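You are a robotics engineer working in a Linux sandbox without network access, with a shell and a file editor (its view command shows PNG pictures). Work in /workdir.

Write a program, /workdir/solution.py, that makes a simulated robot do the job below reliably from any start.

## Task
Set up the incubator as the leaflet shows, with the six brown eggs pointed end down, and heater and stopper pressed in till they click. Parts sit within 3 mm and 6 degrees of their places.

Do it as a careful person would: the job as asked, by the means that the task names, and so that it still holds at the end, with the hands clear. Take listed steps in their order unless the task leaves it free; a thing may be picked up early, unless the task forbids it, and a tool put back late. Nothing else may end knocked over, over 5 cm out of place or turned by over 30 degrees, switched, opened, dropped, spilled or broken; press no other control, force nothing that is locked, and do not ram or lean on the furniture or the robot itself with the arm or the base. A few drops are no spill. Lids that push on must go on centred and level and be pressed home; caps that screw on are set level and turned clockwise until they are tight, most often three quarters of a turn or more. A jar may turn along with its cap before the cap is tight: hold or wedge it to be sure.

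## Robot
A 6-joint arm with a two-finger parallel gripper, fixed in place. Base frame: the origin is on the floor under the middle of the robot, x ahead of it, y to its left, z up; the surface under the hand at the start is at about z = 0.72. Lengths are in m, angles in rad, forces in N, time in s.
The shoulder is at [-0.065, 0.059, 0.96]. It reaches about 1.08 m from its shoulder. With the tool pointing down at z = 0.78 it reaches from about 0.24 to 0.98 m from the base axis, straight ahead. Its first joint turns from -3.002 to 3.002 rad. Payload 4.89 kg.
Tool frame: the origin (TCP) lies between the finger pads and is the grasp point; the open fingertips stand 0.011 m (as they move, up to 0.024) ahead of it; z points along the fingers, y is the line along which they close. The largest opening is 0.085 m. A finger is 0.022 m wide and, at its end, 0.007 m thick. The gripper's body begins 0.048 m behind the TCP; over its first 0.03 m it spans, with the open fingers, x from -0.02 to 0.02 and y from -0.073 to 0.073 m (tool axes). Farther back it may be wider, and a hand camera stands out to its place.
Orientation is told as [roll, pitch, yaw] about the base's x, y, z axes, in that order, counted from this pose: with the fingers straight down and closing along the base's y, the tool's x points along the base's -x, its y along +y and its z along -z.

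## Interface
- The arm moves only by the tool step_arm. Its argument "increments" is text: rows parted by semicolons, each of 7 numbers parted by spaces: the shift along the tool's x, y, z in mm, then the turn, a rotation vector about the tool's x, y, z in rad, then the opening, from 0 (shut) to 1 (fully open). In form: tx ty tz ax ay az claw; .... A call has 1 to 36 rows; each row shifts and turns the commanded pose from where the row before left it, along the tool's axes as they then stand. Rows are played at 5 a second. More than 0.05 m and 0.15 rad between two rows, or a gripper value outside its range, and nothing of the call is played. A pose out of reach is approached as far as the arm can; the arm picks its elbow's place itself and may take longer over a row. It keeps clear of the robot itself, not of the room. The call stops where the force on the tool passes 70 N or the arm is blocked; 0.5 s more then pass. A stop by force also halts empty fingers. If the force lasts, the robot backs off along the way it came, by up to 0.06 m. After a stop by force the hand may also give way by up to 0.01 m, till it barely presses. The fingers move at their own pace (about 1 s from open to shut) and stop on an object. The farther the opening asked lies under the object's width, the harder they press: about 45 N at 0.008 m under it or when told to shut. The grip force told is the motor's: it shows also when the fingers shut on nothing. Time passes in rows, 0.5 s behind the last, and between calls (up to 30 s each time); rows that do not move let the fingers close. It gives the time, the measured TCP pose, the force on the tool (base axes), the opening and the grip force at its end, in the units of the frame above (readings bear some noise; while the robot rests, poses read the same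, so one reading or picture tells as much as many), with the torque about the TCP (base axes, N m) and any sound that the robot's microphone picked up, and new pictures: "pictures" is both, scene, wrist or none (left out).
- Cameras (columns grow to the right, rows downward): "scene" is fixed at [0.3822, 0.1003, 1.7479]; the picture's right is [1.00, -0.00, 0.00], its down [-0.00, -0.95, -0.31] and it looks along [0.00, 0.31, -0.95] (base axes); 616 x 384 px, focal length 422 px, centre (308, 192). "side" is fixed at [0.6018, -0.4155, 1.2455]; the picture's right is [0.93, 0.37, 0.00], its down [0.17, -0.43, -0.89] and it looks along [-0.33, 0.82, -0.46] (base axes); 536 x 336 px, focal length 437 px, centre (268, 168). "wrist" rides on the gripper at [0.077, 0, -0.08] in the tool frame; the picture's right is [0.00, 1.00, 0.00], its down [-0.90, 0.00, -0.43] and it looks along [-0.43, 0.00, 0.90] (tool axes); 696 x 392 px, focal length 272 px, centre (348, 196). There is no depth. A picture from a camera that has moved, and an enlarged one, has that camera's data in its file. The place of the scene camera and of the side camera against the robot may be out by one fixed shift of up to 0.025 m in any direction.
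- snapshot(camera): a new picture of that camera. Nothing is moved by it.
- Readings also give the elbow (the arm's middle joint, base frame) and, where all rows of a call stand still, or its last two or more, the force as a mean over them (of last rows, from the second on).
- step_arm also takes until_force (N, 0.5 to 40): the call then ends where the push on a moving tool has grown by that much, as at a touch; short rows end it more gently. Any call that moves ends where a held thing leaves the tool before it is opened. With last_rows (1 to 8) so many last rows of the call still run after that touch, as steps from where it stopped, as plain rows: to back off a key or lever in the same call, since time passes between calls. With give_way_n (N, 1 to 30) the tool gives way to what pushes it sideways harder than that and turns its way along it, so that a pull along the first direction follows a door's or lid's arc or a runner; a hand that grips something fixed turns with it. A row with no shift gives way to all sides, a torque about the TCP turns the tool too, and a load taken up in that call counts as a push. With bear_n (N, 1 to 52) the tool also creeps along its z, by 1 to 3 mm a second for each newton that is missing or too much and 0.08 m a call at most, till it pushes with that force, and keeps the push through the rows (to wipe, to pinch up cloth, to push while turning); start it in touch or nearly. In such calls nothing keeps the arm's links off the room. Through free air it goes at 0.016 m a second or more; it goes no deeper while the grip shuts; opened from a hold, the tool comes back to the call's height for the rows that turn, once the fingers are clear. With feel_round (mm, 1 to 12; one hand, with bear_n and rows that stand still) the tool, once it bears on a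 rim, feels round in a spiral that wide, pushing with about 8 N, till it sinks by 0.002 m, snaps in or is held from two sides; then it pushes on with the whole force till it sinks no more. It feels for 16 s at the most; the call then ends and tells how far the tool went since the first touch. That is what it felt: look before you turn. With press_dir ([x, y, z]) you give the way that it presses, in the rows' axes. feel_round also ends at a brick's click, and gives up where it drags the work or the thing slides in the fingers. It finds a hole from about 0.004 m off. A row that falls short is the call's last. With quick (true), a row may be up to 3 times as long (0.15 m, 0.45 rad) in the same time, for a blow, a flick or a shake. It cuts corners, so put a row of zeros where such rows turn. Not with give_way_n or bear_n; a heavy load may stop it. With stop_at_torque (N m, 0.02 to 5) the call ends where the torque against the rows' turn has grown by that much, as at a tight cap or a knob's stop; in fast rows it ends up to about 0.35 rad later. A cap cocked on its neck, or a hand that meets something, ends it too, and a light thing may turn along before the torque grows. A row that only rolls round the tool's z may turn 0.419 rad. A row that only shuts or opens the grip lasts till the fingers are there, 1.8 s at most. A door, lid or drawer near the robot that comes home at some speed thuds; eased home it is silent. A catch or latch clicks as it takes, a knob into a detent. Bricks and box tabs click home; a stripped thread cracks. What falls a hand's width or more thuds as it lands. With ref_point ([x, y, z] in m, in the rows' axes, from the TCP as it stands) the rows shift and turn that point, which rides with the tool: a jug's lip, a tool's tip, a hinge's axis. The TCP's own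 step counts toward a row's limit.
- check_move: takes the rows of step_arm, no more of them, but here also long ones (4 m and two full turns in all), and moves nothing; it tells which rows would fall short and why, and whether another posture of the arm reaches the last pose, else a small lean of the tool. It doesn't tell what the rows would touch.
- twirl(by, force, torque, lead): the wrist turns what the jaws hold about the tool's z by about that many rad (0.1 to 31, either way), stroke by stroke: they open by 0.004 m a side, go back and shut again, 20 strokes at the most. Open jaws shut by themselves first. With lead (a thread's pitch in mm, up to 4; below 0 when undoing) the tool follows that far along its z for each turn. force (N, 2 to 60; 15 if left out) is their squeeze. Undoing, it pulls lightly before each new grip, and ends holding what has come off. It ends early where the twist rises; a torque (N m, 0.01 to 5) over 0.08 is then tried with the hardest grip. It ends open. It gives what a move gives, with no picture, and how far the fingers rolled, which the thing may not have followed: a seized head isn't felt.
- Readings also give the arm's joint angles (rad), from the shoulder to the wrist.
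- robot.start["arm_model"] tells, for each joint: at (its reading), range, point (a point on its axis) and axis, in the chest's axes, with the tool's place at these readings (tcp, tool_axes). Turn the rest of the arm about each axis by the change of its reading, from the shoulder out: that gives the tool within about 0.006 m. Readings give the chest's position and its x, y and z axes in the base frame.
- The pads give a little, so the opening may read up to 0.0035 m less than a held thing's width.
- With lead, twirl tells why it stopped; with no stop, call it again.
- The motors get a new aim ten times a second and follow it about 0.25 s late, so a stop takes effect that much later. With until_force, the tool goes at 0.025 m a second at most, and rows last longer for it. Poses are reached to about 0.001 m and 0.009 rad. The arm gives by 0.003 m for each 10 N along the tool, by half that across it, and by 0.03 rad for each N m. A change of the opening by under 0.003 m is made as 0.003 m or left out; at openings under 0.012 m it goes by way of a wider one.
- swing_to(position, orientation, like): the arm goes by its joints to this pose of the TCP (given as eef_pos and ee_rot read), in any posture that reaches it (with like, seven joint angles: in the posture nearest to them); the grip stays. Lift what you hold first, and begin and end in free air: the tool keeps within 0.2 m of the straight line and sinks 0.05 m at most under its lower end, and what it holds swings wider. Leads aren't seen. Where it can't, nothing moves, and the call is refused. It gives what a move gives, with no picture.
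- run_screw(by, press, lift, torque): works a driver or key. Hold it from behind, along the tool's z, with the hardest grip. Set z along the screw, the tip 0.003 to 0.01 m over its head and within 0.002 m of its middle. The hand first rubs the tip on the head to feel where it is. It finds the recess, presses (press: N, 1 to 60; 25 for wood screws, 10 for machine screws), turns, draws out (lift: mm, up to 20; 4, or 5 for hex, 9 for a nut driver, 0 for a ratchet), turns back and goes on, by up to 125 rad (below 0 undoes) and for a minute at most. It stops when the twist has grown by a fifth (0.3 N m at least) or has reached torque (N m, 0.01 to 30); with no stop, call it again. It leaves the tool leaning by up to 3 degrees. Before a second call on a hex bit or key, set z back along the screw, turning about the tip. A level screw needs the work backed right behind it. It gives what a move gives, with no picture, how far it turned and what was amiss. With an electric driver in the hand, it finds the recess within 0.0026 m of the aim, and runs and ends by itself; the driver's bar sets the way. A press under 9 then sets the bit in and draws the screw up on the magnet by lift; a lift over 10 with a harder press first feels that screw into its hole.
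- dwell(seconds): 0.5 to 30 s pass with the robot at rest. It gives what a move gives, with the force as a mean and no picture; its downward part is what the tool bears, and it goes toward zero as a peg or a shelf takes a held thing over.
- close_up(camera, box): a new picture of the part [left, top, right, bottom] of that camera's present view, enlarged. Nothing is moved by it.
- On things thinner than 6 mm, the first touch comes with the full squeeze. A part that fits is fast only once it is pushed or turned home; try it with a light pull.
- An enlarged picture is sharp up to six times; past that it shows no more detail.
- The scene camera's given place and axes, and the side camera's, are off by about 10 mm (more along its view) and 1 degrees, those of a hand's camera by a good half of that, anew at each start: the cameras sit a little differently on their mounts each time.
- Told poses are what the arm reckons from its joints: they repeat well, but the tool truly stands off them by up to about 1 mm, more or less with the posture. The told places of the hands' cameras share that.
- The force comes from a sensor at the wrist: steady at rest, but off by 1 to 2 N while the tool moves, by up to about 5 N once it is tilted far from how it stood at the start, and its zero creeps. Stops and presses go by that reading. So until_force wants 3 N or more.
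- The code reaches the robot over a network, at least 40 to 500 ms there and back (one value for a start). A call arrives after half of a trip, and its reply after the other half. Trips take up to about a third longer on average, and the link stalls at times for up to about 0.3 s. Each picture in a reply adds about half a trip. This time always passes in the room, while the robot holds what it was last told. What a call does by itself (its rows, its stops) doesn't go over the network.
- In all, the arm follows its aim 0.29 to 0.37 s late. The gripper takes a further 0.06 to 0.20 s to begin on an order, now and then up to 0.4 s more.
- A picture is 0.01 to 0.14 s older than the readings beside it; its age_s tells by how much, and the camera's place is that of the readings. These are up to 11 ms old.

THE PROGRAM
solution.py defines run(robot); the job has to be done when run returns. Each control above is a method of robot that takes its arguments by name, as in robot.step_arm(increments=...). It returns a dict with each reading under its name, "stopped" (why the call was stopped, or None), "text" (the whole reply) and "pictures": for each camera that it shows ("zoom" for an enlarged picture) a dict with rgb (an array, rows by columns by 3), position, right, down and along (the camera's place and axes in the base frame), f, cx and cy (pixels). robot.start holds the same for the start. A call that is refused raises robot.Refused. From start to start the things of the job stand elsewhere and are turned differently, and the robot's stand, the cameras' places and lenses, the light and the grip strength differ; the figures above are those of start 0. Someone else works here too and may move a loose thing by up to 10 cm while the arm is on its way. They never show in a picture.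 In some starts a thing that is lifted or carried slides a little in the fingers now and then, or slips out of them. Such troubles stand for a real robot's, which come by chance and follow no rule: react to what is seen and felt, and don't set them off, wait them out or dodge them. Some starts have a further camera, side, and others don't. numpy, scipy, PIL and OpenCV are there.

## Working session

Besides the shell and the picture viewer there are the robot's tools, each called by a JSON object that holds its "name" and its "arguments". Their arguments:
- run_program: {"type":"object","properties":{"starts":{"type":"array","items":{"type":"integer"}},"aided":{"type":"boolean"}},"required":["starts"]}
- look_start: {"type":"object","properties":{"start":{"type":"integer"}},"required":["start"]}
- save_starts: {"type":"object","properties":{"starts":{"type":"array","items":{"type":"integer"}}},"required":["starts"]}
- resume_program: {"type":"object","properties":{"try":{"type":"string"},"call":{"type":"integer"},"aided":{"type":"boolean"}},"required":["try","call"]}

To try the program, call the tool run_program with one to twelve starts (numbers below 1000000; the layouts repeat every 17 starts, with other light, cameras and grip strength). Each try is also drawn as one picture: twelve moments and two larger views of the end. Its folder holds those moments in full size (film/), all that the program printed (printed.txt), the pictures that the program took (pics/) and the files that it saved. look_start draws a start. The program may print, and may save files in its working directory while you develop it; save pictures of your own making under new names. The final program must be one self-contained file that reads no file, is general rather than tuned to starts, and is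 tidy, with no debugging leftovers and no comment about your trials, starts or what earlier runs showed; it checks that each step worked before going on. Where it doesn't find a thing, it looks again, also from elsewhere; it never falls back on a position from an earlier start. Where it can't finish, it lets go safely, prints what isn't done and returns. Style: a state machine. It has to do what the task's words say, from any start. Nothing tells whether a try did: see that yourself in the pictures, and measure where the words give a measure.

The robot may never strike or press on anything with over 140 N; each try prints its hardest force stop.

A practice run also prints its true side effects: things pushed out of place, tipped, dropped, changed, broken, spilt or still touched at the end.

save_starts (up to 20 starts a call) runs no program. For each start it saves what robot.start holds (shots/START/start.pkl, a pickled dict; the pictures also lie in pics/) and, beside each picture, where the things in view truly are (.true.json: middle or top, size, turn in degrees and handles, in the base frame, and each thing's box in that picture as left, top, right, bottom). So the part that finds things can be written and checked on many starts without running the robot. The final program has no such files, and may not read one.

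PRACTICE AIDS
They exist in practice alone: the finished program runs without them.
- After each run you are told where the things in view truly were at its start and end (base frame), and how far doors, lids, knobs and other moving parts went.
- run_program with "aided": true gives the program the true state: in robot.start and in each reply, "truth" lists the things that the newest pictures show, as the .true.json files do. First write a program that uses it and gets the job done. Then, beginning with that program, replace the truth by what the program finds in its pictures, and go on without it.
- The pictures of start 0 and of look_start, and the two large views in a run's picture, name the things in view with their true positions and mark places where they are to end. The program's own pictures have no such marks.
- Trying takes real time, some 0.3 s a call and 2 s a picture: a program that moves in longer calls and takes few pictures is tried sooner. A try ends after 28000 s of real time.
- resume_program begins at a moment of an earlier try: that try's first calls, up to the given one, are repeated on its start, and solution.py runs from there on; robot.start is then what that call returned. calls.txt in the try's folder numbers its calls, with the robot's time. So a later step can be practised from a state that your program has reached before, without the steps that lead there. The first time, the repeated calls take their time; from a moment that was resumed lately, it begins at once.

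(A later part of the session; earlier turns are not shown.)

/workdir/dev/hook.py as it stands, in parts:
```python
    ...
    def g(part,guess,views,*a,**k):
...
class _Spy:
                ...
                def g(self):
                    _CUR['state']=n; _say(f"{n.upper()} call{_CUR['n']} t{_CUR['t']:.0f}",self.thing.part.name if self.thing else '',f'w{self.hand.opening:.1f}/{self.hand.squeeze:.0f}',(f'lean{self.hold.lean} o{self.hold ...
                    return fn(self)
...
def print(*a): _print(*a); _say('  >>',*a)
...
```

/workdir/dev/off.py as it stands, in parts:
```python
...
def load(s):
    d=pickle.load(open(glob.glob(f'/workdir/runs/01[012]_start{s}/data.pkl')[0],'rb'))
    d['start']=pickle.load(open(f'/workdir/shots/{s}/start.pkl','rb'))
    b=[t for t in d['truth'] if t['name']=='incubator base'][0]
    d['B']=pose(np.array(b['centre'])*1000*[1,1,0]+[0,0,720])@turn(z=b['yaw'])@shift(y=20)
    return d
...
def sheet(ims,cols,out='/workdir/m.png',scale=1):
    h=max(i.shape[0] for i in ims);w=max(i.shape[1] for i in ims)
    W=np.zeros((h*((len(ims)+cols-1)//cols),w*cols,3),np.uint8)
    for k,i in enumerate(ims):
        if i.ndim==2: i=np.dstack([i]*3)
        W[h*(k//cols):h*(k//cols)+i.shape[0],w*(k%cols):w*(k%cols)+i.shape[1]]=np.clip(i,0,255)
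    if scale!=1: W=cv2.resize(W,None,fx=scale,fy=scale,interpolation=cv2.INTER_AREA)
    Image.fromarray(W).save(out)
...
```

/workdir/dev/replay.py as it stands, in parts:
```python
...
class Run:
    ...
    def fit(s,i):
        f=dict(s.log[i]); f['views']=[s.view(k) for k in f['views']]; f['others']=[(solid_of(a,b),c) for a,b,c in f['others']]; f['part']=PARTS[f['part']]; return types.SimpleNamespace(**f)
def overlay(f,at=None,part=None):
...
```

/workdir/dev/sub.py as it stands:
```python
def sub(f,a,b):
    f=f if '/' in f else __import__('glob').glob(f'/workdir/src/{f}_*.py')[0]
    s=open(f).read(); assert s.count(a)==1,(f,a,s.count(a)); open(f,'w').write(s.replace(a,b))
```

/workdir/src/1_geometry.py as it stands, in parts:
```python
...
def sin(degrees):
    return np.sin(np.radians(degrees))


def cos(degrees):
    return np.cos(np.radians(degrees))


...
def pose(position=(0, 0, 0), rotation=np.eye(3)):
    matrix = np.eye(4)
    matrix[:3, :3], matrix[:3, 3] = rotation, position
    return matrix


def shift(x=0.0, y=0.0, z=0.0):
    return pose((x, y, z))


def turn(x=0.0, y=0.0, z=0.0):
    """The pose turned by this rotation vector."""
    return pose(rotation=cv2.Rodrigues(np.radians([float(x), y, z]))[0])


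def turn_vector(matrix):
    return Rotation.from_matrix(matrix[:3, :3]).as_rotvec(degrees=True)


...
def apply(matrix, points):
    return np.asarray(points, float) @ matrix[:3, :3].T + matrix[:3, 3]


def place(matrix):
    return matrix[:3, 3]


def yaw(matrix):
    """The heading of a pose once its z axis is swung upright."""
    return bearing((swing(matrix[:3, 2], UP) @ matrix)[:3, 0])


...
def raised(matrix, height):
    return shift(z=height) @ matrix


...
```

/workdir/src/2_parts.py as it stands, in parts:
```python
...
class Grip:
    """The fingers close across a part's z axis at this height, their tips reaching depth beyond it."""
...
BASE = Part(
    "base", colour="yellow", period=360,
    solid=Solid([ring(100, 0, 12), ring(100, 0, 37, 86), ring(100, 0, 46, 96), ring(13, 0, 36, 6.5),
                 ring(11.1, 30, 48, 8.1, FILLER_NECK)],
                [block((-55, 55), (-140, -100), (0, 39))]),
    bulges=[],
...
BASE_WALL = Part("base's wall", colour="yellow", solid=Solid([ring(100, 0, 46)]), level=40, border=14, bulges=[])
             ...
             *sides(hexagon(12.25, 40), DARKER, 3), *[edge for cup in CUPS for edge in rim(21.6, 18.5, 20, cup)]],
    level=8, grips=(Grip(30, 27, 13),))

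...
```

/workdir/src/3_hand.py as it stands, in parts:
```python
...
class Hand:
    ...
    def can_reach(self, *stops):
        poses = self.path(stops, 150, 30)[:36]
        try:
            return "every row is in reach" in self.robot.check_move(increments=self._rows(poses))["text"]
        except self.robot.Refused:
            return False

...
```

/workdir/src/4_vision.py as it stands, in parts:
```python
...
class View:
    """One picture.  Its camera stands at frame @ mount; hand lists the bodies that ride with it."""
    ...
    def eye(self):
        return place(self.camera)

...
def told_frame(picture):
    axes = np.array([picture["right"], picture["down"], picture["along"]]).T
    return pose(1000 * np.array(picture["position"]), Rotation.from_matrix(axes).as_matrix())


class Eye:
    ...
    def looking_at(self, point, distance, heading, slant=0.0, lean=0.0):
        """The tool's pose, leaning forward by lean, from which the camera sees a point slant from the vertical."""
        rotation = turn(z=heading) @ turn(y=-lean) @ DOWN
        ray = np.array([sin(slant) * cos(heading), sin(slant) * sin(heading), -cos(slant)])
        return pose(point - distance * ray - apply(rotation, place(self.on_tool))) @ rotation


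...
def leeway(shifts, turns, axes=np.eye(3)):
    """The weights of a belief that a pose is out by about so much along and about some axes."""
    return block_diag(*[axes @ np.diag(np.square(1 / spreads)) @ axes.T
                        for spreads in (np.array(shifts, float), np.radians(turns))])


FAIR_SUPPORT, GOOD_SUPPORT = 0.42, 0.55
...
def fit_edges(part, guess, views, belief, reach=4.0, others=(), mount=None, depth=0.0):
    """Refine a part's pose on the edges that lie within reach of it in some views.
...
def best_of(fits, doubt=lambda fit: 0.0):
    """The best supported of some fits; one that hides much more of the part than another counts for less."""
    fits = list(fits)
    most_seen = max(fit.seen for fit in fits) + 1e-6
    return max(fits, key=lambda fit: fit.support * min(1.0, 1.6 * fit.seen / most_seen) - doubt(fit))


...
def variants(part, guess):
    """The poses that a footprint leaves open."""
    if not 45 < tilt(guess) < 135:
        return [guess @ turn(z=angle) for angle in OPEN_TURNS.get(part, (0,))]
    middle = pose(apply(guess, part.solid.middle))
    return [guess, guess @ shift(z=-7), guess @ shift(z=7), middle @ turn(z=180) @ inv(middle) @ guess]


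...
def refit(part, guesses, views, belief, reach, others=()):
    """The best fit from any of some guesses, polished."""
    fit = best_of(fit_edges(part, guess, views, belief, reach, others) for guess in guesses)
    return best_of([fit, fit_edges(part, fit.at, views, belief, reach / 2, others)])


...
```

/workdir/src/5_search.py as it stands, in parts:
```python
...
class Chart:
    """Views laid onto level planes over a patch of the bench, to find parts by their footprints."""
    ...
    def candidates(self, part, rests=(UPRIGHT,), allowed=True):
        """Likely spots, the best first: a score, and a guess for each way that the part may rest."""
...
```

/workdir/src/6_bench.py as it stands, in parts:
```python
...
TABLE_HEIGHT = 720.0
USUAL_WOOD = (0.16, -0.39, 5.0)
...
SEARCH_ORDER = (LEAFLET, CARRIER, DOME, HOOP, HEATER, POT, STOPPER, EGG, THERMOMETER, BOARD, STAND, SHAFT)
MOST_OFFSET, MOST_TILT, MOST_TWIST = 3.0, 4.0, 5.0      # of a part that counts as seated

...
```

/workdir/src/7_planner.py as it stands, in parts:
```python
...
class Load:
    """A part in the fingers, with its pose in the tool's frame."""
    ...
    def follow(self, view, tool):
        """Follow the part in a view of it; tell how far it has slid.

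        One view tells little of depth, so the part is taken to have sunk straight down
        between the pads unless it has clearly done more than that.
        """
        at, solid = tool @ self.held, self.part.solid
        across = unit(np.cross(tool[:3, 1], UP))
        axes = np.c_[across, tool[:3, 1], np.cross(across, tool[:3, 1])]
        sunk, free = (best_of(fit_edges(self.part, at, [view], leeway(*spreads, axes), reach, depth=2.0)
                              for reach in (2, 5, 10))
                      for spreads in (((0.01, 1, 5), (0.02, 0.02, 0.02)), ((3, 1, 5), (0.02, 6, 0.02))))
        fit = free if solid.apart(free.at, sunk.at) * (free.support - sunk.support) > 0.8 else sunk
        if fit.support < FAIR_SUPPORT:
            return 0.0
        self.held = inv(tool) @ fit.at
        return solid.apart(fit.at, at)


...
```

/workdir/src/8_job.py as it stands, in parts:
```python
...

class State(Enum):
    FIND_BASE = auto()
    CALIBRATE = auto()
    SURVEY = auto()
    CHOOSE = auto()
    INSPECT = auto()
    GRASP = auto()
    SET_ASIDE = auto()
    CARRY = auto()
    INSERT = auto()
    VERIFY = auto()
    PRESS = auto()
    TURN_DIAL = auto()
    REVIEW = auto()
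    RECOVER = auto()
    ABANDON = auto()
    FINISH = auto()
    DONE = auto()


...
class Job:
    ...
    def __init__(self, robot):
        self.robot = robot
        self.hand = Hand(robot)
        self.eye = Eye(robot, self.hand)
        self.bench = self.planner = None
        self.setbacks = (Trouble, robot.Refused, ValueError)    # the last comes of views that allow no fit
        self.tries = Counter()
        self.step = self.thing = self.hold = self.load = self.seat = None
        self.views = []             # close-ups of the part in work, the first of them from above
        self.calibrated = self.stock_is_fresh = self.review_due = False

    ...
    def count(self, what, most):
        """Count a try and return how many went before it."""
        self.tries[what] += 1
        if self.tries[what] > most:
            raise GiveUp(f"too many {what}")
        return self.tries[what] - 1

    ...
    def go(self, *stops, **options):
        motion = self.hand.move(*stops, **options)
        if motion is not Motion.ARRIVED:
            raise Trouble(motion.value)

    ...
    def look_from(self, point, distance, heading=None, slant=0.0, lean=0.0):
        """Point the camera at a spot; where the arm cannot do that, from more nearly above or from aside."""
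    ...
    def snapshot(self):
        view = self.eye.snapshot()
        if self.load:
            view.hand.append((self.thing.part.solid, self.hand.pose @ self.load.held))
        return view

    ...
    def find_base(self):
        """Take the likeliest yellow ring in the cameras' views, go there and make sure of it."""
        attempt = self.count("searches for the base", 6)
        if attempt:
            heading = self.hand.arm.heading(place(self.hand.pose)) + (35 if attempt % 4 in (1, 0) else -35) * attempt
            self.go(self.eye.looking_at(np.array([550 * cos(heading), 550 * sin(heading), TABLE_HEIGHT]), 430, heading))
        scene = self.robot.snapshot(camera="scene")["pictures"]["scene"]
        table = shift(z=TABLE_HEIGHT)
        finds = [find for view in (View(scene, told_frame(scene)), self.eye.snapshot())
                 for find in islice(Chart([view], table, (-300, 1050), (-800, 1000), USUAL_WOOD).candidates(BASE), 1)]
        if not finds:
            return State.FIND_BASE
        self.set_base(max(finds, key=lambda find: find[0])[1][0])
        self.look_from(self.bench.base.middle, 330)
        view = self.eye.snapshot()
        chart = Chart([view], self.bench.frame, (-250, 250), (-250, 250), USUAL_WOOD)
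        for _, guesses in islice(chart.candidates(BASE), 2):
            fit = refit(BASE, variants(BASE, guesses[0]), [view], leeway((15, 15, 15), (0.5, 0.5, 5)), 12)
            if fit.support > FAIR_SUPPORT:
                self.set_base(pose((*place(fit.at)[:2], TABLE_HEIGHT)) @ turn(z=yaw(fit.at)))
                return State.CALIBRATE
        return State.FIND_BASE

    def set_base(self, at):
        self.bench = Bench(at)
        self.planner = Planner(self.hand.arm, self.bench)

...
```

```bash
cd /workdir && for s in 200 205 206; do echo == $s; awk '/^[A-Z]/{p=($0~/egg carrier/)} p' runs/037_start$s/log.txt | cut -c1-260 | head -64; done
```

```text
== 200
INSPECT call113 t196 egg carrier w85.1/0 
   fit#71 egg carrier sup 0.99 seen 0.96 at [779.22 387.51 738.87] moved [0.36 0.39 0.19] tilt 0.0 turned [-0.    0.   -0.02]
GRASP call117 t201 egg carrier w85.1/0 lean0 o44 g30/13
   fit#72 egg carrier sup 0.97 seen 0.88 at [779.18 387.53 738.63] moved [-0.04  0.02 -0.24] tilt 0.0 turned [-0.    0.01  0.01]
   fit#73 egg carrier sup 0.95 seen 0.80 at [779.14 387.55 738.41] moved [-0.04  0.02 -0.22] tilt 0.0 turned [-0.    0.    0.01]
   call121 t210 {'until_force': 5} pos [779.2 388.  756.5] F [-0.2, 0.2, -0.1] w44.8/0 
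CARRY call124 t215 egg carrier w28.8/44 
INSERT call126 t219 egg carrier w25.9/27 
   load#74 [0.20 [0.01 0.63 2.81] 0.0] [0.22 [1.62 0.53 0.79] 0.5] slide 0.0
   fit#75 base sup 0.81 seen 0.08 at [556.16 483.22 742.83] moved [-0.   -0.25 -0.01] tilt 0.1 turned [ 0.  -0.   0.2]
   call129 t223 {'until_force': 6} pos [570.5 498.2 847.8] F [0.1, 0.1, -1.1] w25.9/28 
   call131 t227 {'until_force': 6} pos [571.6 498.5 843. ] F [0.0, -0.2, 0.6] w25.9/28 stopped in row 9: F
   call132 t245 {'bear_n': 5, 'feel_round': 3, 'press_dir': [0.005, -0.0, 1.0]} pos [568.3 500.5 843.1] F [0.9, -1.2, 4.1] w25.9/27 the tool went since the first touch: [-0.0022, 0.0016, 0.0001]
INSERT call133 t247 egg carrier w25.9/28 
   load#76 [0.20 [-0.02  0.68  2.71] 0.0] [0.20 [1.54 0.61 0.76] 0.4] slide 0.0
   fit#77 base sup 0.86 seen 0.07 at [556.1  483.39 742.82] moved [-0.06 -0.09 -0.01] tilt 0.1 turned [ 0.   -0.    0.27]
   call136 t251 {'until_force': 6} pos [570.5 498.9 846.6] F [0.1, -0.3, -1.7] w25.9/28 
   call138 t255 {'until_force': 6} pos [570.7 497.9 843.1] F [0.5, 0.0, 0.1] w25.9/28 stopped in row 10: F
   call139 t273 {'bear_n': 5, 'feel_round': 3, 'press_dir': [0.0, -0.002, 1.0]} pos [572.7 504.3 841.7] F [-1.3, -3.1, 2.7] w25.9/28 the tool went since the first touch: [0.0017, 0.0059, -0.0013]
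INSERT call140 t275 egg carrier w25.9/28 
   load#78 [0.21 [0.02 0.5  2.67] 0.0] [0.21 [1.7  0.44 0.57] 0.5] slide 0.0
   fit#79 base sup 0.88 seen 0.08 at [556.43 483.43 742.84] moved [ 0.27 -0.05  0.  ] tilt 0.1 turned [0.   0.   0.25]
   call143 t279 {'until_force': 6} pos [571.2 499.1 846.8] F [0.2, 0.0, -1.7] w25.9/28 
   call146 t284 {'until_force': 6} pos [571.  498.7 842.9] F [0.3, 0.0, 0.3] w25.9/28 stopped in row 10: F
   call147 t302 {'bear_n': 5, 'feel_round': 3, 'press_dir': [0.009, 0.002, 1.0]} pos [572.2 500.1 842.8] F [-0.1, -0.1, 2.7] w25.9/27 the tool went since the first touch: [0.0017, 0.0018, 0.0]
INSERT call148 t305 egg carrier w25.9/28 
   load#80 [0.18 [0.01 0.62 2.7 ] 0.0] [0.21 [1.6  0.53 1.09] 0.9] slide 0.0
  >> the egg carrier does not go in
SET_ASIDE call149 t305 egg carrier w25.9/28 
   load#81 [0.17 [0.01 0.62 2.72] 0.0] [0.20 [1.61 0.53 0.96] 0.8] slide 0.0
   call153 t314 {'until_force': 10} pos [783.5 399.6 770.8] F [0.4, 0.2, -1.3] w25.9/27 
   call154 t318 {'until_force': 4} pos [782.4 398.7 757.2] F [-0.6, -0.4, 0.9] w25.9/28 stopped in row 18: F
CHOOSE call156 t323 egg carrier w38.4/0 
INSPECT call156 t323 egg carrier w38.4/0 
   fit#82 egg carrier sup 0.99 seen 0.96 at [780.34 397.33 738.77] moved [-2.08 -0.92 -0.46] tilt 0.0 turned [-0.    0.   44.56]
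GRASP call160 t326 egg carrier w85.1/0 lean0 o44 g30/13
   fit#83 egg carrier sup 0.97 seen 0.87 at [780.49 397.24 738.71] moved [ 0.14 -0.08 -0.06] tilt 0.0 turned [-0.    0.01  0.01]
   fit#84 egg carrier sup 0.94 seen 0.79 at [780.63 397.17 738.67] moved [ 0.15 -0.08 -0.04] tilt 0.0 turned [-0.    0.    0.01]
   call164 t335 {'until_force': 5} pos [779.7 396.3 755.5] F [0.3, -0.4, -0.4] w44.0/0 
CARRY call168 t342 egg carrier w28.8/44 
INSERT call170 t345 egg carrier w28.8/44 
   load#85 [0.89 [ 0.    0.64 -0.54] 0.0] [0.90 [-0.17  0.64 -0.31] 0.1] slide 0.9
   fit#86 base sup 0.97 seen 0.08 at [556.15 483.35 742.85] moved [-0.01 -0.12  0.01] tilt 0.1 turned [-0.    0.    0.14]
   call173 t349 {'until_force': 6} pos [570.5 498.  848.4] F [0.1, -0.1, -1.6] w28.8/45 
   call175 t357 {'until_force': 6} pos [570.4 498.3 793.4] F [-0.2, -0.3, 1.6] w28.8/44 
VERIFY call177 t361 egg carrier w38.1/0 
   fit#87 base sup 0.98 seen 0.45 at [556.04 483.45 742.93] moved [-0.12 -0.02  0.09] tilt 0.1 turned [ 0. -0.  0.]
   fit#88 egg carrier sup 0.96 seen 0.83 at [570.09 498.19 775.65] moved [-0.22  0.36 -0.01] tilt 0.0 turned [-0.01  0.01 -0.32]
   sits egg carrier True [-0.12  0.41 -0.01] tilt 0.0 twist -0.4
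CHOOSE call182 t364 egg carrier w84.8/0 
== 205
INSPECT call119 t170 egg carrier w85.1/0 
   fit#72 egg carrier sup 0.99 seen 0.96 at [801.73 323.72 739.86] moved [0.2  0.27 0.11] tilt 0.0 turned [-0.   -0.   -0.16]
GRASP call123 t174 egg carrier w85.1/0 lean0 o44 g30/13
   fit#73 egg carrier sup 0.99 seen 0.88 at [801.72 323.68 740.02] moved [-0.01 -0.04  0.16] tilt 0.0 turned [-0. -0. -0.]
   fit#74 egg carrier sup 0.98 seen 0.80 at [801.72 323.64 740.16] moved [-0.   -0.04  0.14] tilt 0.0 turned [-0. -0. -0.]
   call127 t182 {'until_force': 5} pos [802.5 323.9 757.9] F [-0.5, 0.1, 0.2] w44.6/0 
CARRY call131 t189 egg carrier w30.0/44 
INSERT call133 t192 egg carrier w30.0/44 
   load#75 [0.29 [-0.01  0.61  3.46] 0.0] [0.27 [0.85 0.63 2.39] 0.1] slide 0.0
   fit#76 base sup 0.99 seen 0.20 at [555.86 412.78 743.66] moved [-0.57  0.49  0.05] tilt 0.1 turned [-0.    0.   -0.04]
   call136 t195 {'until_force': 6} pos [570.4 427.1 848. ] F [0.1, 0.4, -1.2] w30.0/44 
   call138 t202 {'until_force': 6} pos [570.7 427.4 796.4] F [0.2, 0.4, 0.1] w30.0/44 stopped in row 27: F
   call139 t207 {'bear_n': 5, 'feel_round': 3, 'press_dir': [-0.002, 0.0, 1.0]} pos [570.4 425.2 796.4] F [0.1, 2.2, 0.7] w30.0/44 the tool went since the first touch: [-0.0001, -0.002, 0.0]|stopped in row 3: it sank and bears again, or is held from two sides;
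VERIFY call141 t211 egg carrier w38.0/0 
   fit#77 base sup 0.99 seen 0.42 at [556.68 412.61 743.6 ] moved [ 0.24  0.32 -0.01] tilt 0.1 turned [0.   0.   0.06]
   fit#78 egg carrier sup 0.28 seen 0.86 at [570.36 426.07 777.03] moved [-0.49 -0.93  0.32] tilt 0.0 turned [ 0.01 -0.   -0.32]
  >> the egg carrier does not seem to sit well
CHOOSE call146 t214 egg carrier w85.1/0 
INSPECT call146 t214 egg carrier w85.1/0 
   fit#79 egg carrier sup 0.98 seen 0.93 at [570.5  425.83 776.5 ] moved [-0.38  0.71 -2.73] tilt 0.0 turned [ 0.    0.   -4.92]
   fit#80 egg carrier sup 0.99 seen 0.92 at [570.4  425.82 776.69] moved [-0.1  -0.    0.19] tilt 0.0 turned [ 0.   -0.01 59.99]
   sits egg carrier True [-0.74 -1.02 -0.01] tilt 0.0 twist -4.4
CHOOSE call156 t225 egg carrier w85.1/0 
== 206
INSPECT call113 t182 egg carrier w85.3/0 
   fit#74 egg carrier sup 0.97 seen 0.96 at [697.78 253.07 739.7 ] moved [-0.43  0.63  2.52] tilt 0.0 turned [-0.   -0.    0.23]
GRASP call117 t187 egg carrier w85.3/0 lean0 o44 g30/13
   fit#75 egg carrier sup 0.96 seen 0.88 at [697.76 253.1  739.7 ] moved [-0.02  0.04 -0.  ] tilt 0.0 turned [-0. -0. -0.]
   fit#76 egg carrier sup 0.95 seen 0.79 at [697.74 253.14 739.65] moved [-0.02  0.03 -0.05] tilt 0.0 turned [-0.  0. -0.]
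   call121 t196 {'until_force': 5} pos [699.  253.3 756.8] F [-0.3, -0.9, 0.4] w43.9/0 
CARRY call125 t204 egg carrier w28.9/22 
INSERT call127 t207 egg carrier w28.9/23 
   load#77 [0.19 [ 0.03  1.39 14.19] 0.0] [0.23 [4.07 1.51 9.08] 1.5] slide 0.0
   fit#78 base sup 0.97 seen 0.08 at [449.83 377.63 743.14] moved [-0.44  0.16  0.02] tilt 0.0 turned [-0.    0.    0.01]
   call130 t211 {'until_force': 6} pos [464.5 390.5 848.1] F [-0.5, -0.2, -0.9] w28.9/23 
   call133 t219 {'until_force': 6} pos [464.8 392.  806.6] F [-0.2, 0.1, 0.9] w28.9/22 stopped in row 21: F
   call134 t229 {'bear_n': 5, 'feel_round': 3, 'press_dir': [0.002, -0.003, 1.0]} pos [465.2 391.  806.6] F [-1.3, -0.3, 0.2] w25.8/18 the tool went since the first touch: [0.0005, -0.0009, -0.0005]|stopped in row 3: it sank and bears again, or is held from tw
INSERT call135 t232 egg carrier w25.8/19 
   load#79 [0.14 [-0.    4.5   0.91] -0.0] [0.14 [-0.86  0.82 -0.54] -0.7] slide 0.0
   fit#80 base sup 0.94 seen 0.08 at [450.07 377.29 743.14] moved [-0.2  -0.18  0.02] tilt 0.0 turned [-0.  0.  0.]
   call138 t236 {'until_force': 6} pos [463.8 391.6 846.9] F [0.0, -0.7, -1.5] w25.8/19 
   call140 t243 {'until_force': 6} pos [464.4 391.3 806.2] F [-0.4, -0.8, 0.5] w25.8/18 stopped in row 22: F
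   call141 t260 {'bear_n': 5, 'feel_round': 3, 'press_dir': [-0.003, 0.002, 1.0]} pos [464.1 391.3 807.1] F [0.9, 1.8, -1.5] w25.8/19 the tool went since the first touch: [-0.0001, 0.0, 0.0009]
INSERT call142 t264 egg carrier w25.8/19 
   load#81 [0.11 [-0.    0.45  0.18] -0.0] [0.11 [1.34 5.45 1.66] 0.7] slide 0.0
   fit#82 base sup 0.91 seen 0.08 at [449.75 377.36 743.14] moved [-0.51 -0.11  0.02] tilt 0.0 turned [-0.    0.    0.01]
   call145 t268 {'until_force': 6} pos [464.5 392.2 846.7] F [-0.1, -0.3, -1.1] w25.8/18 
   call147 t274 {'until_force': 6} pos [464.  391.3 806.5] F [-0.5, -0.1, 0.2] w25.8/18 stopped in row 22: F
   call148 t292 {'bear_n': 5, 'feel_round': 3, 'press_dir': [-0.008, -0.001, 1.0]} pos [461.7 392.6 805.6] F [-0.7, -1.0, 3.5] w25.8/19 the tool went since the first touch: [-0.0021, 0.0017, -0.0007]
INSERT call149 t295 egg carrier w25.8/19 
   load#83 [0.14 [ 0.01 -4.78  3.43] -0.0] [0.13 [ 1.83 -4.74  1.38] 0.2] slide 0.0
  >> the egg carrier does not go in
SET_ASIDE call150 t295 egg carrier w25.8/19 
   load#84 [0.12 [ 0.01 -4.87  3.26] 0.0] [0.12 [ 1.56 -4.77  1.4 ] 0.9] slide 0.0
   call154 t305 {'until_force': 10} pos [677.1 294.1 771.8] F [0.1, 0.0, -1.1] w25.8/18 
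   call155 t307 {'until_force': 4} pos [677.  292.8 769.2] F [0.1, 0.3, 0.4] w25.8/19 stopped in row 5: F
CHOOSE call157 t312 egg carrier w37.7/0 
INSPECT call157 t312 egg carrier w37.7/0 
   fit#85 egg carrier sup 0.97 seen 0.96 at [677.02 293.12 740.3 ] moved [ -0.     0.71 -11.5 ] tilt 0.0 turned [-0.  -0.  15.1]
GRASP call161 t314 egg carrier w85.3/0 lean0 o44 g30/13
   fit#86 egg carrier sup 0.95 seen 0.87 at [677.35 293.43 740.2 ] moved [ 0.33  0.31 -0.1 ] tilt 0.0 turned [-0.   -0.   -0.01]
   fit#87 egg carrier sup 0.93 seen 0.79 at [677.67 293.74 740.35] moved [0.32 0.31 0.15] tilt 0.0 turned [-0.  0. -0.]
   call165 t323 {'until_force': 5} pos [677.  293.3 756.8] F [-0.3, -0.2, 0.4] w44.5/0 
CARRY call168 t329 egg carrier w28.9/23 
INSERT call170 t332 egg carrier w27.9/20 
   load#88 [0.24 [0.   1.04 0.15] 0.0] [0.23 [-0.16  1.01  0.29] -0.3] slide 0.0
   fit#89 base sup 0.94 seen 0.08 at [449.32 377.48 743.14] moved [-0.95  0.01  0.02] tilt 0.0 turned [-0.    0.    0.01]
   call173 t336 {'until_force': 6} pos [463.7 391.3 847.9] F [-0.6, -0.4, -1.1] w27.9/20 
   call175 t343 {'until_force': 6} pos [463.9 391.1 795. ] F [-0.9, -0.4, 2.6] w27.9/21 
VERIFY call177 t347 egg carrier w37.7/0 
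   fit#90 base sup 0.91 seen 0.44 at [450.1  377.62 743.19] moved [-0.17  0.16  0.07] tilt 0.0 turned [ 0.   -0.    0.01]
   fit#91 egg carrier sup 0.26 seen 0.84 at [464.09 392.11 776.96] moved [-0.31  0.34  1.01] tilt 0.0 turned [ 0.    0.   -0.78]
  >> the egg carrier does not seem to sit well
CHOOSE call182 t351 egg carrier w85.3/0 
INSPECT call182 t351 egg carrier w85.3/0 
   fit#92 egg carrier sup 0.92 seen 0.92 at [464.34 392.43 776.26] moved [-0.01  1.09 -0.64] tilt 0.0 turned [-0.    0.    5.52]
   fit#93 egg carrier sup 0.95 seen 0.91 at [464.3  392.15 776.53] moved [-0.04 -0.28  0.28] tilt 0.0 turned [ 0.   -0.    0.01]
   sits egg carrier False [-0.34  0.2   0.58] tilt 0.0 twist 5.4
GRASP call192 t364 egg carrier w85.3/0 lean0 o44 g30/13
   call195 t372 {'until_force': 10} pos [463.7 392.2 839.2] F [-0.7, -0.7, -0.1] w44.5/0 
   fit#94 egg carrier sup 0.93 seen 0.88 at [464.22 392.26 776.41] moved [-0.08  0.11 -0.12] tilt 0.0 turned [0.   0.   0.01]
   fit#95 egg carrier sup 0.88 seen 0.76 at [463.98 392.55 776.08] moved [-0.24  0.3  -0.33] tilt 0.0 turned [0.   0.   0.03]
   call197 t376 {'until_force': 5} pos [464.1 392.4 793.8] F [-0.4, -0.3, -0.3] w44.5/0 
CARRY call200 t382 egg carrier w28.9/24 
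INSERT call202 t384 egg carrier w28.9/23 
   load#96 [0.93 [0.   0.51 0.34] 0.0] [0.93 [0.05 0.51 0.28] 0.0] slide 0.6
   fit#97 base sup 0.89 seen 0.14 at [449.79 377.47 743.24] moved [-0.31 -0.16  0.05] tilt 0.0 turned [-0.    0.   -0.31]
   call205 t388 {'until_force': 6} pos [464.2 391.2 847.6] F [-0.2, 0.0, -1.3] w28.9/23 
```

```bash
cd /workdir && python3 - <<'E'
exec(open('dev/replay.py').read().split("if __name__")[0])
r=Run('037_start207')
ims=overlay(r.fit(0))+overlay(r.fit(1))
r=Run('037_start200'); ims+=overlay(r.fit(74))
r=Run('037_start205'); ims+=overlay(r.fit(75))
r=Run('037_start206'); ims+=overlay(r.fit(77))+overlay(r.fit(88))
sheet(ims,2)
E
```

```text
(no output)
```

View /workdir/m.png

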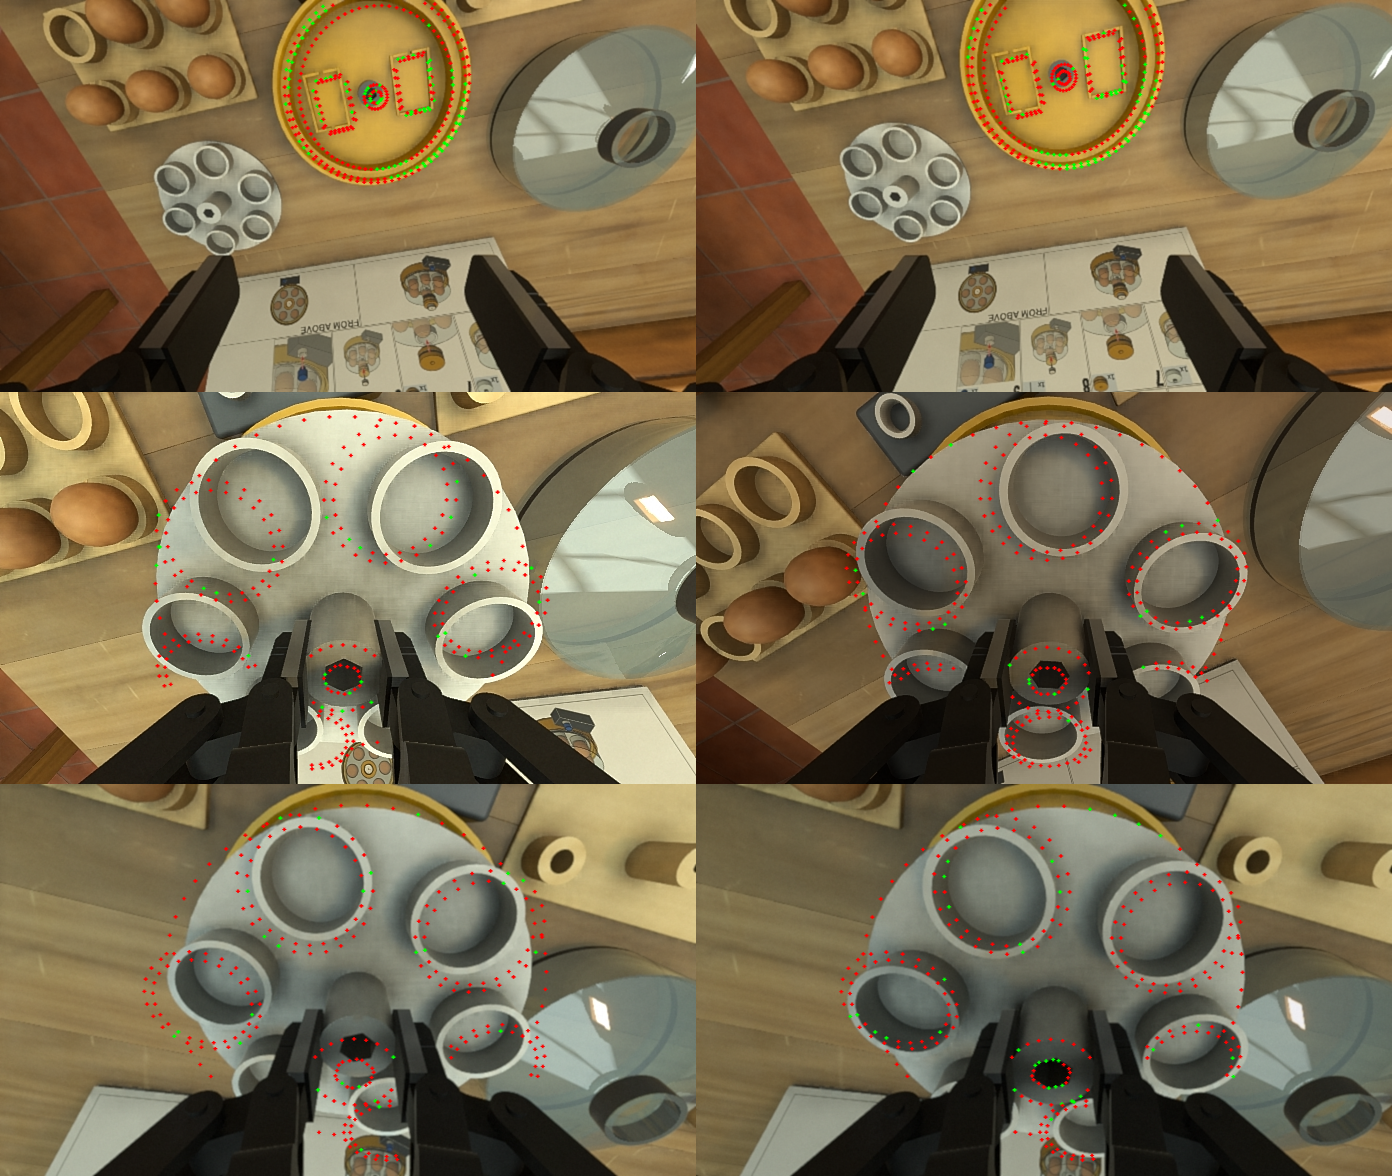

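```bash
cd /workdir && cat > t.py <<'E'
exec(open('dev/replay.py').read().split("if __name__")[0])
r=Run('037_start207')
for i in range(2):
    f=r.fit(i)
    for dz in (-16,-8,0,8,16,24,32):
        t=time.time()
        q=refit(BASE,[raised(g,dz) for g in f.guess],f.views,f.leeway,12)
        print(i,dz,round(q.support,2),place(q.at).round(1),round(yaw(q.at),1),round(time.time()-t,1))
# camera offsets found so far
import os
for d in sorted(glob.glob('runs/02[89]_*')+glob.glob('runs/03[147]_*')):
    r=Run(d[5:]); fb=[f for f in r.log if f['state']=='find_base']; c=[f for f in r.log if f['state']=='calibrate']
    if not c: continue
    k=r.raw[fb[-1]['views'][0]]; k2=r.raw[r.log[-1]['views'][0]]
    m0=inv(k['frame'])@k['camera']; m1=inv(k2['frame'])@k2['camera']; e=inv(m0)@m1
    print(d[5:],round(fb[-1]['support'],2),len(fb),place(e).round(1),turn_vector(e).round(1),[round(x['support'],2) for x in c[1:10:2]])
E
python3 t.py
```

```text
0 -16 0.2 [443.9 458.2 700.8] -40.5 1.0
0 -8 0.3 [443.2 452.4 713.4] -46.9 1.0
0 0 0.3 [443.1 452.3 713.4] -42.8 1.0
0 8 0.3 [443.1 452.3 713.3] -42.9 0.9
0 16 0.21 [435.3 454.3 733.9] -42.3 1.0
0 24 0.2 [436.8 454.7 735.4] -40.9 1.0
0 32 0.64 [443.1 443.5 731.8] 129.2 1.0
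1 -16 0.28 [444.2 451.2 711.5] -49.0 0.9
1 -8 0.32 [442.9 450.7 712.8] -42.0 1.0
1 0 0.28 [444.2 448.  719.6] -42.0 1.0
1 8 0.29 [444.4 448.  719.6] -48.1 1.0
1 16 0.25 [452.1 451.8 734.7] -44.2 1.0
1 24 0.32 [448.3 447.9 734.7] -43.9 1.0
1 32 0.96 [442.9 442.7 732.2] -44.8 1.0
028_start24 0.96 1 [-1.1  2.3 -1.2] [-0.5 -0.  -0.2] [np.float64(0.97), np.float64(0.97), np.float64(0.97), np.float64(0.97), np.float64(0.97)]
028_start25 0.93 1 [ 4.3  3.  -5.4] [-0.8  0.   0.2] [np.float64(0.96), np.float64(0.96), np.float64(0.96), np.float64(0.96), np.float64(0.23)]
028_start26 0.87 1 [-3.8  2.6  3. ] [-0.1 -0.7 -0.5] [np.float64(0.92), np.float64(0.92), np.float64(0.92), np.float64(0.28), np.float64(0.92)]
028_start30 0.97 1 [ 2.9  3.9 -0.6] [-0.2 -0.4  0.1] [np.float64(0.98), np.float64(0.98), np.float64(0.98), np.float64(0.98), np.float64(0.8)]
029_start100 0.91 1 [ 8.5 -1.2  3.9] [-0.3  0.2 -0.5] [np.float64(0.95), np.float64(0.95), np.float64(0.95), np.float64(0.94), np.float64(0.95)]
029_start101 0.97 1 [ 5.3 -3.3  5.2] [-0.1  0.4  0.3] [np.float64(0.97), np.float64(0.97), np.float64(0.97), np.float64(0.28), np.float64(0.97)]
029_start102 0.88 1 [-1.7 -0.8  2.1] [ 0.2  0.3 -0.6] [np.float64(0.93), np.float64(0.93), np.float64(0.93), np.float64(0.29), np.float64(0.93)]
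029_start103 0.94 1 [-5.7  4.2  0.3] [-1.  -0.2  0.1] [np.float64(0.95), np.float64(0.95), np.float64(0.95), np.float64(0.95), np.float64(0.57)]
029_start104 0.96 1 [-1.3 -1.2  2. ] [-0.3 -0.4  0.7] [np.float64(0.97), np.float64(0.97), np.float64(0.97), np.float64(0.33), np.float64(0.97)]
029_start105 0.82 2 [-1.1 -9.   7.3] [-0.5  0.5 -0.1] [np.float64(0.63), np.float64(0.19), np.float64(0.63), np.float64(0.13), np.float64(0.63)]
029_start106 0.98 1 [-2.2 -4.   5.6] [-0.4 -0.1 -0.2] [np.float64(0.97), np.float64(0.97), np.float64(0.97), np.float64(0.27), np.float64(0.97)]
029_start107 0.93 1 [ 5.   6.9 -4.3] [ 0.7 -0.2 -0.1] [np.float64(0.96), np.float64(0.96), np.float64(0.96), np.float64(0.96), np.float64(0.36)]
029_start108 0.96 1 [-0.3  0.8 -1.4] [-0.  -0.4 -0.2] [np.float64(0.97), np.float64(0.97), np.float64(0.97), np.float64(0.89), np.float64(0.97)]
029_start112 0.95 1 [ 4.  -5.8 -1.6] [ 0.2 -0.  -0.2] [np.float64(0.97), np.float64(0.97), np.float64(0.97), np.float64(0.97), np.float64(0.97)]
029_start113 0.87 1 [-6.   2.2 -9.7] [-0.3 -0.   0.5] [np.float64(0.88), np.float64(0.88), np.float64(0.88), np.float64(0.88), np.float64(0.18)]
029_start114 0.98 1 [-2.7 -2.  -0.6] [0.7 0.2 0.4] [np.float64(0.98), np.float64(0.98), np.float64(0.98), np.float64(0.98), np.float64(0.98)]
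031_start102 0.86 1 [-1.5 -0.7  1.8] [ 0.2  0.3 -0.6] [np.float64(0.94), np.float64(0.94), np.float64(0.94), np.float64(0.35), np.float64(0.94)]
031_start105 0.97 1 [-0.8 -9.3  7.4] [-0.5  0.4 -0. ] [np.float64(0.98), np.float64(0.98), np.float64(0.98), np.float64(0.24), np.float64(0.98)]
031_start113 0.87 1 [-6.   2.3 -9.7] [-0.3 -0.   0.4] [np.float64(0.89), np.float64(0.89), np.float64(0.89), np.float64(0.89), np.float64(0.2)]
031_start3 0.87 1 [-1.1 -3.2 -8.7] [0.4 0.5 0.3] [np.float64(0.93), np.float64(0.93), np.float64(0.93), np.float64(0.93), np.float64(0.22)]
034_start109 0.93 1 [-1.4  2.9  0. ] [-0.3  0.1  0.1] [np.float64(0.95), np.float64(0.95), np.float64(0.95), np.float64(0.94), np.float64(0.95)]
034_start110 0.97 1 [1.5 0.4 8.7] [-0.4 -0.2 -0.1] [np.float64(0.97), np.float64(0.97), np.float64(0.97), np.float64(0.24), np.float64(0.97)]
034_start115 0.97 1 [-1.8 -5.4  5.7] [-0.5  0.   0.7] [np.float64(0.98), np.float64(0.98), np.float64(0.98), np.float64(0.37), np.float64(0.98)]
034_start116 0.85 1 [-7.2  7.2  8.2] [-0.9 -0.1  0.5] [np.float64(0.89), np.float64(0.88), np.float64(0.89), np.float64(0.36), np.float64(0.89)]
037_start200 0.95 1 [-1.6  4.3  2.8] [-0.   0.2  0.1] [np.float64(0.97), np.float64(0.97), np.float64(0.97), np.float64(0.97), np.float64(0.97)]
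037_start201 0.95 1 [1.7 2.3 7.5] [ 0.4  0.3 -0.5] [np.float64(0.96), np.float64(0.95), np.float64(0.96), np.float64(0.28), np.float64(0.96)]
037_start202 0.79 1 [-4.  -1.2 -7.5] [-0.1  0.2  0. ] [np.float64(0.91), np.float64(0.91), np.float64(0.91), np.float64(0.91), np.float64(0.2)]
037_start203 0.94 1 [0.9 5.3 0.4] [ 0.2 -0.2 -0.2] [np.float64(0.93), np.float64(0.93), np.float64(0.93), np.float64(0.93), np.float64(0.93)]
037_start204 0.96 1 [ 1.8  6.2 12.6] [0.2 0.5 0.3] [np.float64(0.96), np.float64(0.28), np.float64(0.96), np.float64(0.22), np.float64(0.96)]
037_start205 0.99 1 [ 0.3  1.  -3.2] [-0.6  0.2  0.3] [np.float64(0.97), np.float64(0.97), np.float64(0.97), np.float64(0.97), np.float64(0.59)]
037_start206 0.91 1 [ 1.8 -1.5  0.9] [-0.2 -0.4 -0.1] [np.float64(0.93), np.float64(0.93), np.float64(0.93), np.float64(0.68), np.float64(0.93)]
037_start208 0.81 1 [ 1.7 -2.2 -0.2] [-1.   0.2 -0.2] [np.float64(0.87), np.float64(0.87), np.float64(0.87), np.float64(0.87), np.float64(0.86)]
```

```bash
cd /workdir && python3 - <<'E'
exec(open('dev/sub.py').read())
s=open('src/8_job.py').read()
a=s.index("        attempt = self.count(\"searches for the base\", 6)"); b=s.index("    def set_base(self, at):")
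s=s[:a]+'''        attempt = self.count("searches for the base", len(SEARCH_HEADINGS))
        if attempt:
            heading = self.first_heading + SEARCH_HEADINGS[attempt]
            lookout = self.eye.looking_at(np.array([550 * cos(heading), 550 * sin(heading), TABLE_HEIGHT]), 430, heading)
            if self.hand.can_reach(lookout):
                self.go(lookout)
        scene = self.robot.snapshot(camera="scene")["pictures"]["scene"]
        charts = [Chart([view], shift(z=TABLE_HEIGHT), (-300, 1050), (-800, 1000), USUAL_WOOD)
                  for view in (View(scene, told_frame(scene)), self.eye.snapshot())]
        finds = [find for chart in charts for find in islice(chart.candidates(BASE_WALL), 1)]
        if not finds:
            return State.FIND_BASE
        self.set_base(max(finds, key=lambda find: find[0])[1][0])
        self.look_from(place(self.bench.base.at), 350, slant=12 + 3 * attempt)
        view = self.eye.snapshot()
        chart = Chart([view], self.bench.frame, (-250, 250), (-250, 250), USUAL_WOOD)
        for _, (spot,) in islice(chart.candidates(BASE_WALL), 2):
            guesses = [guess for height in (0, 12, -12) for guess in variants(BASE, raised(spot, height))]
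            fit = refit(BASE, guesses, [view], leeway((15, 15, 15), (0.5, 0.5, 5)), 12)
            if fit.support > FAIR_SUPPORT:
                self.set_base(pose((*place(fit.at)[:2], TABLE_HEIGHT)) @ turn(z=yaw(fit.at)))
                return State.CALIBRATE
        return State.FIND_BASE

'''+s[b:]
open('src/8_job.py','w').write(s)
sub('8','''class State(Enum):''','''SEARCH_HEADINGS = (0, -25, -50, -75, -40, -10, 20)      # from where the arm points at the start


class State(Enum):''')
sub('8','''        self.bench = self.planner = None
''','''        self.first_heading = self.hand.arm.heading(place(self.hand.pose))
        self.bench = self.planner = None
''')
sub('2','level=8, grips=(Grip(30, 27, 13),))','level=8, grips=(Grip(27, 27, 13, sides=tuple(range(30, 360, 60))),))      # its hub grips like a hexagon')
sub('6','3.0, 4.0, 5.0 ','3.0, 4.0, 3.5 ')
sub('7','''        sunk, free = (best_of(fit_edges(self.part, at, [view], leeway(*spreads, axes), reach, depth=2.0)
                              for reach in (2, 5, 10))
''','''        sunk, free = (best_of(fit_edges(self.part, raised(at, -drop), [view], leeway(*spreads, axes), reach, depth=2.0)
                              for drop, reach in ((0, 2), (0, 5), (0, 10), (7, 5), (14, 5)))
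''')
E
cat > t.py <<'E'
exec(open('dev/replay.py').read().split("if __name__")[0])
import os
for d in sorted(glob.glob('shots/*'),key=lambda s:int(s[6:])):
    st=pickle.load(open(d+'/start.pkl','rb')); tr=json.load(open(glob.glob(d+'/pics/*scene.true.json')[0]))
    tr=tr if isinstance(tr,list) else tr.get('things') or list(tr.values())[0]
    b=[t for t in tr if t['name']=='incubator base'][0]
    B=pose(np.array(b['centre'])*1000*[1,1,0]+[0,0,720])@turn(z=b['yaw'])@shift(y=20)
    out=[]
    for cam in ('scene','wrist'):
        p=st['pictures'][cam]; v=View(p,told_frame(p))
        ch=Chart([v],shift(z=720),(-300,1050),(-800,1000),USUAL_WOOD)
        out.append([(round(float(s),2),int(norm(place(g[0])-place(B)))) for s,g in islice(ch.candidates(BASE_WALL),2)])
    print(d[6:],out)
E
python3 t.py
```

```text
0 [[(0.8, 13), (0.22, 671)], [(0.44, 13)]]
1 [[(0.6, 18), (0.28, 187)], [(0.5, 0)]]
2 [[(0.71, 22), (0.43, 663)], [(0.26, 44)]]
3 [[(0.54, 20), (0.45, 558)], [(0.61, 16)]]
4 [[(0.56, 25), (0.22, 787)], [(0.56, 15)]]
5 [[(0.7, 15)], [(0.22, 36)]]
6 [[(0.57, 2), (0.26, 387)], [(0.34, 24)]]
7 [[(0.73, 31), (0.27, 658)], [(0.32, 21)]]
8 [[(0.8, 8), (0.32, 659)], [(0.53, 9)]]
9 [[(0.58, 25), (0.31, 437)], [(0.36, 5)]]
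10 [[(0.76, 20), (0.25, 732)], [(0.67, 5)]]
11 [[(0.73, 16), (0.36, 718)], [(0.56, 4)]]
12 [[(0.66, 13), (0.33, 642)], [(0.24, 15)]]
13 [[(0.54, 26), (0.35, 470)], [(0.57, 6)]]
14 [[(0.78, 45), (0.26, 718)], [(0.46, 14)]]
15 [[(0.8, 26)], []]
16 [[(0.6, 8), (0.33, 105)], [(0.58, 9)]]
17 [[(0.71, 34)], [(0.47, 12)]]
18 [[(0.83, 26), (0.25, 726)], [(0.46, 9)]]
19 [[(0.56, 33), (0.4, 607)], [(0.32, 18)]]
20 [[(0.59, 19)], [(0.73, 6)]]
21 [[(0.71, 7), (0.27, 279)], [(0.81, 3)]]
22 [[(0.66, 33), (0.2, 769)], [(0.76, 5)]]
23 [[(0.67, 14)], [(0.52, 3)]]
24 [[(0.67, 32), (0.33, 849)], [(0.21, 30)]]
25 [[(0.77, 14)], []]
26 [[(0.77, 13), (0.37, 312)], [(0.45, 23)]]
27 [[(0.63, 8), (0.31, 629)], [(0.47, 2)]]
28 [[(0.7, 2), (0.21, 875)], [(0.52, 4)]]
29 [[(0.67, 15), (0.24, 428)], [(0.56, 5)]]
30 [[(0.58, 11), (0.53, 662)], [(0.4, 12)]]
31 [[(0.83, 20), (0.33, 674)], [(0.24, 30)]]
32 [[(0.79, 16)], [(0.3, 23)]]
33 [[(0.25, 13), (0.24, 428)], [(0.58, 6)]]
34 [[(0.66, 11)], [(0.76, 7)]]
35 [[(0.63, 10), (0.27, 827)], [(0.64, 0)]]
36 [[(0.77, 5), (0.37, 695)], [(0.47, 21)]]
37 [[(0.79, 8), (0.27, 459)], [(0.6, 10)]]
38 [[(0.82, 21)], [(0.35, 10)]]
39 [[(0.64, 21)], [(0.32, 1)]]
40 [[(0.72, 37)], [(0.49, 13)]]
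1007 [[(0.65, 15)], []]
5001 [[(0.75, 28), (0.41, 345)], [(0.7, 1)]]
```

```bash
cd /workdir && cat > t.py <<'E'
exec(open('dev/replay.py').read().split("if __name__")[0])
from dataclasses import replace
res={}
for d in sorted(glob.glob('shots/*'),key=lambda s:int(s[6:])):
    st=pickle.load(open(d+'/start.pkl','rb')); tr=json.load(open(glob.glob(d+'/pics/*scene.true.json')[0]))
    tr=tr if isinstance(tr,list) else tr.get('things') or list(tr.values())[0]
    b=[t for t in tr if t['name']=='incubator base'][0]
    B=pose(np.array(b['centre'])*1000*[1,1,0]+[0,0,720])@turn(z=b['yaw'])@shift(y=20)
    chs=[]
    for cam in ('scene','wrist'):
        p=st['pictures'][cam]; v=View(p,told_frame(p))
        chs.append(Chart([v],shift(z=720),(-300,1050),(-800,1000),USUAL_WOOD))
    for name,P in (('wall',BASE_WALL),('b30',replace(BASE_WALL,border=30,level=30)),('disc',replace(BASE_WALL,border=60,level=30))):
        c=[(float(s),norm(place(g[0])-place(B)),norm(place(g[0])[:2])) for ch in chs for s,g in islice(ch.candidates(P),2)]
        good=max([s for s,e,r in c if e<60],default=0); bad=max([(s,round(r)) for s,e,r in c if e>=60],default=(0,0))
        res.setdefault(name,[]).append((round(good-bad[0],2),round(good,2),bad[1],d[6:]))
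for k,v in res.items(): print(k,sorted(v)[:7])
E
python3 t.py
```

```text
wall [(0.06, 0.58, 710, '30'), (0.16, 0.56, 778, '19'), (0.16, 0.61, 736, '3'), (0.22, 0.57, 666, '13'), (0.27, 0.58, 332, '9'), (0.27, 0.6, 565, '16'), (0.28, 0.71, 69, '2')]
b30 [(-0.17, 0.49, 772, '19'), (-0.12, 0.53, 717, '30'), (0.01, 0.52, 740, '3'), (0.08, 0.5, 668, '13'), (0.08, 0.61, 74, '2'), (0.11, 0.55, 566, '16'), (0.11, 0.7, 438, '26')]
disc [(-0.27, 0.5, 772, '19'), (-0.09, 0.57, 717, '30'), (-0.05, 0.51, 669, '13'), (-0.05, 0.62, 74, '2'), (-0.03, 0.53, 738, '3'), (0.06, 0.59, 543, '16'), (0.07, 0.59, 829, '12')]
```

```bash
cd /workdir && python3 - <<'E'
exec(open('dev/sub.py').read())
sub('8','''        finds = [find for chart in charts for find in islice(chart.candidates(BASE_WALL), 1)]
        if not finds:
            return State.FIND_BASE
        self.set_base(max(finds, key=lambda find: find[0])[1][0])
        self.look_from(place(self.bench.base.at), 350, slant=12 + 3 * attempt)
''','''        finds = [(score - 0.2 * sum(norm(place(spot) - other) < 100 for other in self.visited), spot)
                 for chart in charts for score, (spot,) in islice(chart.candidates(BASE_WALL), 3)]
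        if not finds:
            return State.FIND_BASE
        self.set_base(max(finds, key=lambda find: find[0])[1])
        self.visited.append(place(self.bench.base.at))
        self.look_from(self.visited[-1], 350, slant=12 + 3 * attempt)
''')
sub('8','''        self.bench = self.planner = None
''','''        self.visited = []           # the spots at which the base has been looked for
        self.bench = self.planner = None
''')
sub('8','''            lookout = self.eye.looking_at(np.array([550 * cos(heading), 550 * sin(heading), TABLE_HEIGHT]), 430, heading)
''','''            lookout = self.eye.looking_at(apply(turn(z=heading), (550, 0, TABLE_HEIGHT)), 430, heading)
''')
E
cat > t.py <<'E'
exec(open('dev/replay.py').read().split("if __name__")[0])
import os
# second stage of find_base on the old (cut off) views
for d in ['runs/037_start207']+sorted(glob.glob('runs/037_*'))[:4]+['runs/029_start105','runs/029_start113']:
    r=Run(d[5:])
    for i,f in enumerate(r.log):
        if f['state']!='find_base': continue
        f=r.fit(i); chart=Chart(f.views,pose((*place(f.at)[:2],720)),(-250,250),(-250,250),USUAL_WOOD)
        for s,(spot,) in islice(chart.candidates(BASE_WALL),1):
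            gs=[g for h in (0,12,-12) for g in variants(BASE,raised(spot,h))]
            q=refit(BASE,gs,f.views,f.leeway,12); print(d,i,round(float(s),2),place(spot).round(0),round(q.support,2),place(q.at).round(0),round(yaw(q.at)))
r=Run('037_start206'); f=r.fit(77)
for tw in (-7,-5,5,7):
    L=Load.__new__(Load); L.part=f.part; L.held=h0=inv(f.tool)@f.guess@turn(z=tw)
    print(tw,L.follow(f.views[0],f.tool),place(L.held)-place(h0))
E
python3 t.py
```

```text
runs/037_start207 0 0.58 [450. 450. 720.] 0.91 [443. 444. 732.] -45
runs/037_start207 1 0.52 [449. 449. 720.] 0.97 [443. 443. 732.] -45
runs/037_start207 2 0.56 [450. 449. 720.] 0.91 [443. 443. 732.] -45
runs/037_start207 3 0.56 [449. 451. 720.] 0.93 [443. 444. 732.] -45
runs/037_start200 0 0.5 [569. 495. 720.] 0.95 [566. 494. 720.] -45
runs/037_start201 0 0.5 [431. 498. 720.] 0.95 [428. 494. 725.] -46
runs/037_start202 0 0.87 [430. 573. 720.] 0.78 [430. 573. 712.] -45
runs/037_start203 0 0.43 [436. 497. 720.] 0.94 [434. 495. 718.] -45
runs/029_start105 0 0.51 [459. 451. 720.] 0.97 [454. 447. 730.] -45
runs/029_start105 11 0.5 [460. 450. 720.] 0.96 [455. 447. 730.] -45
runs/029_start113 0 0.64 [496. 430. 720.] 0.87 [497. 431. 709.] -45
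-7 0.0 [0. 0. 0.]
-5 0.0 [0. 0. 0.]
5 0.0 [0. 0. 0.]
7 0.0 [0. 0. 0.]
```

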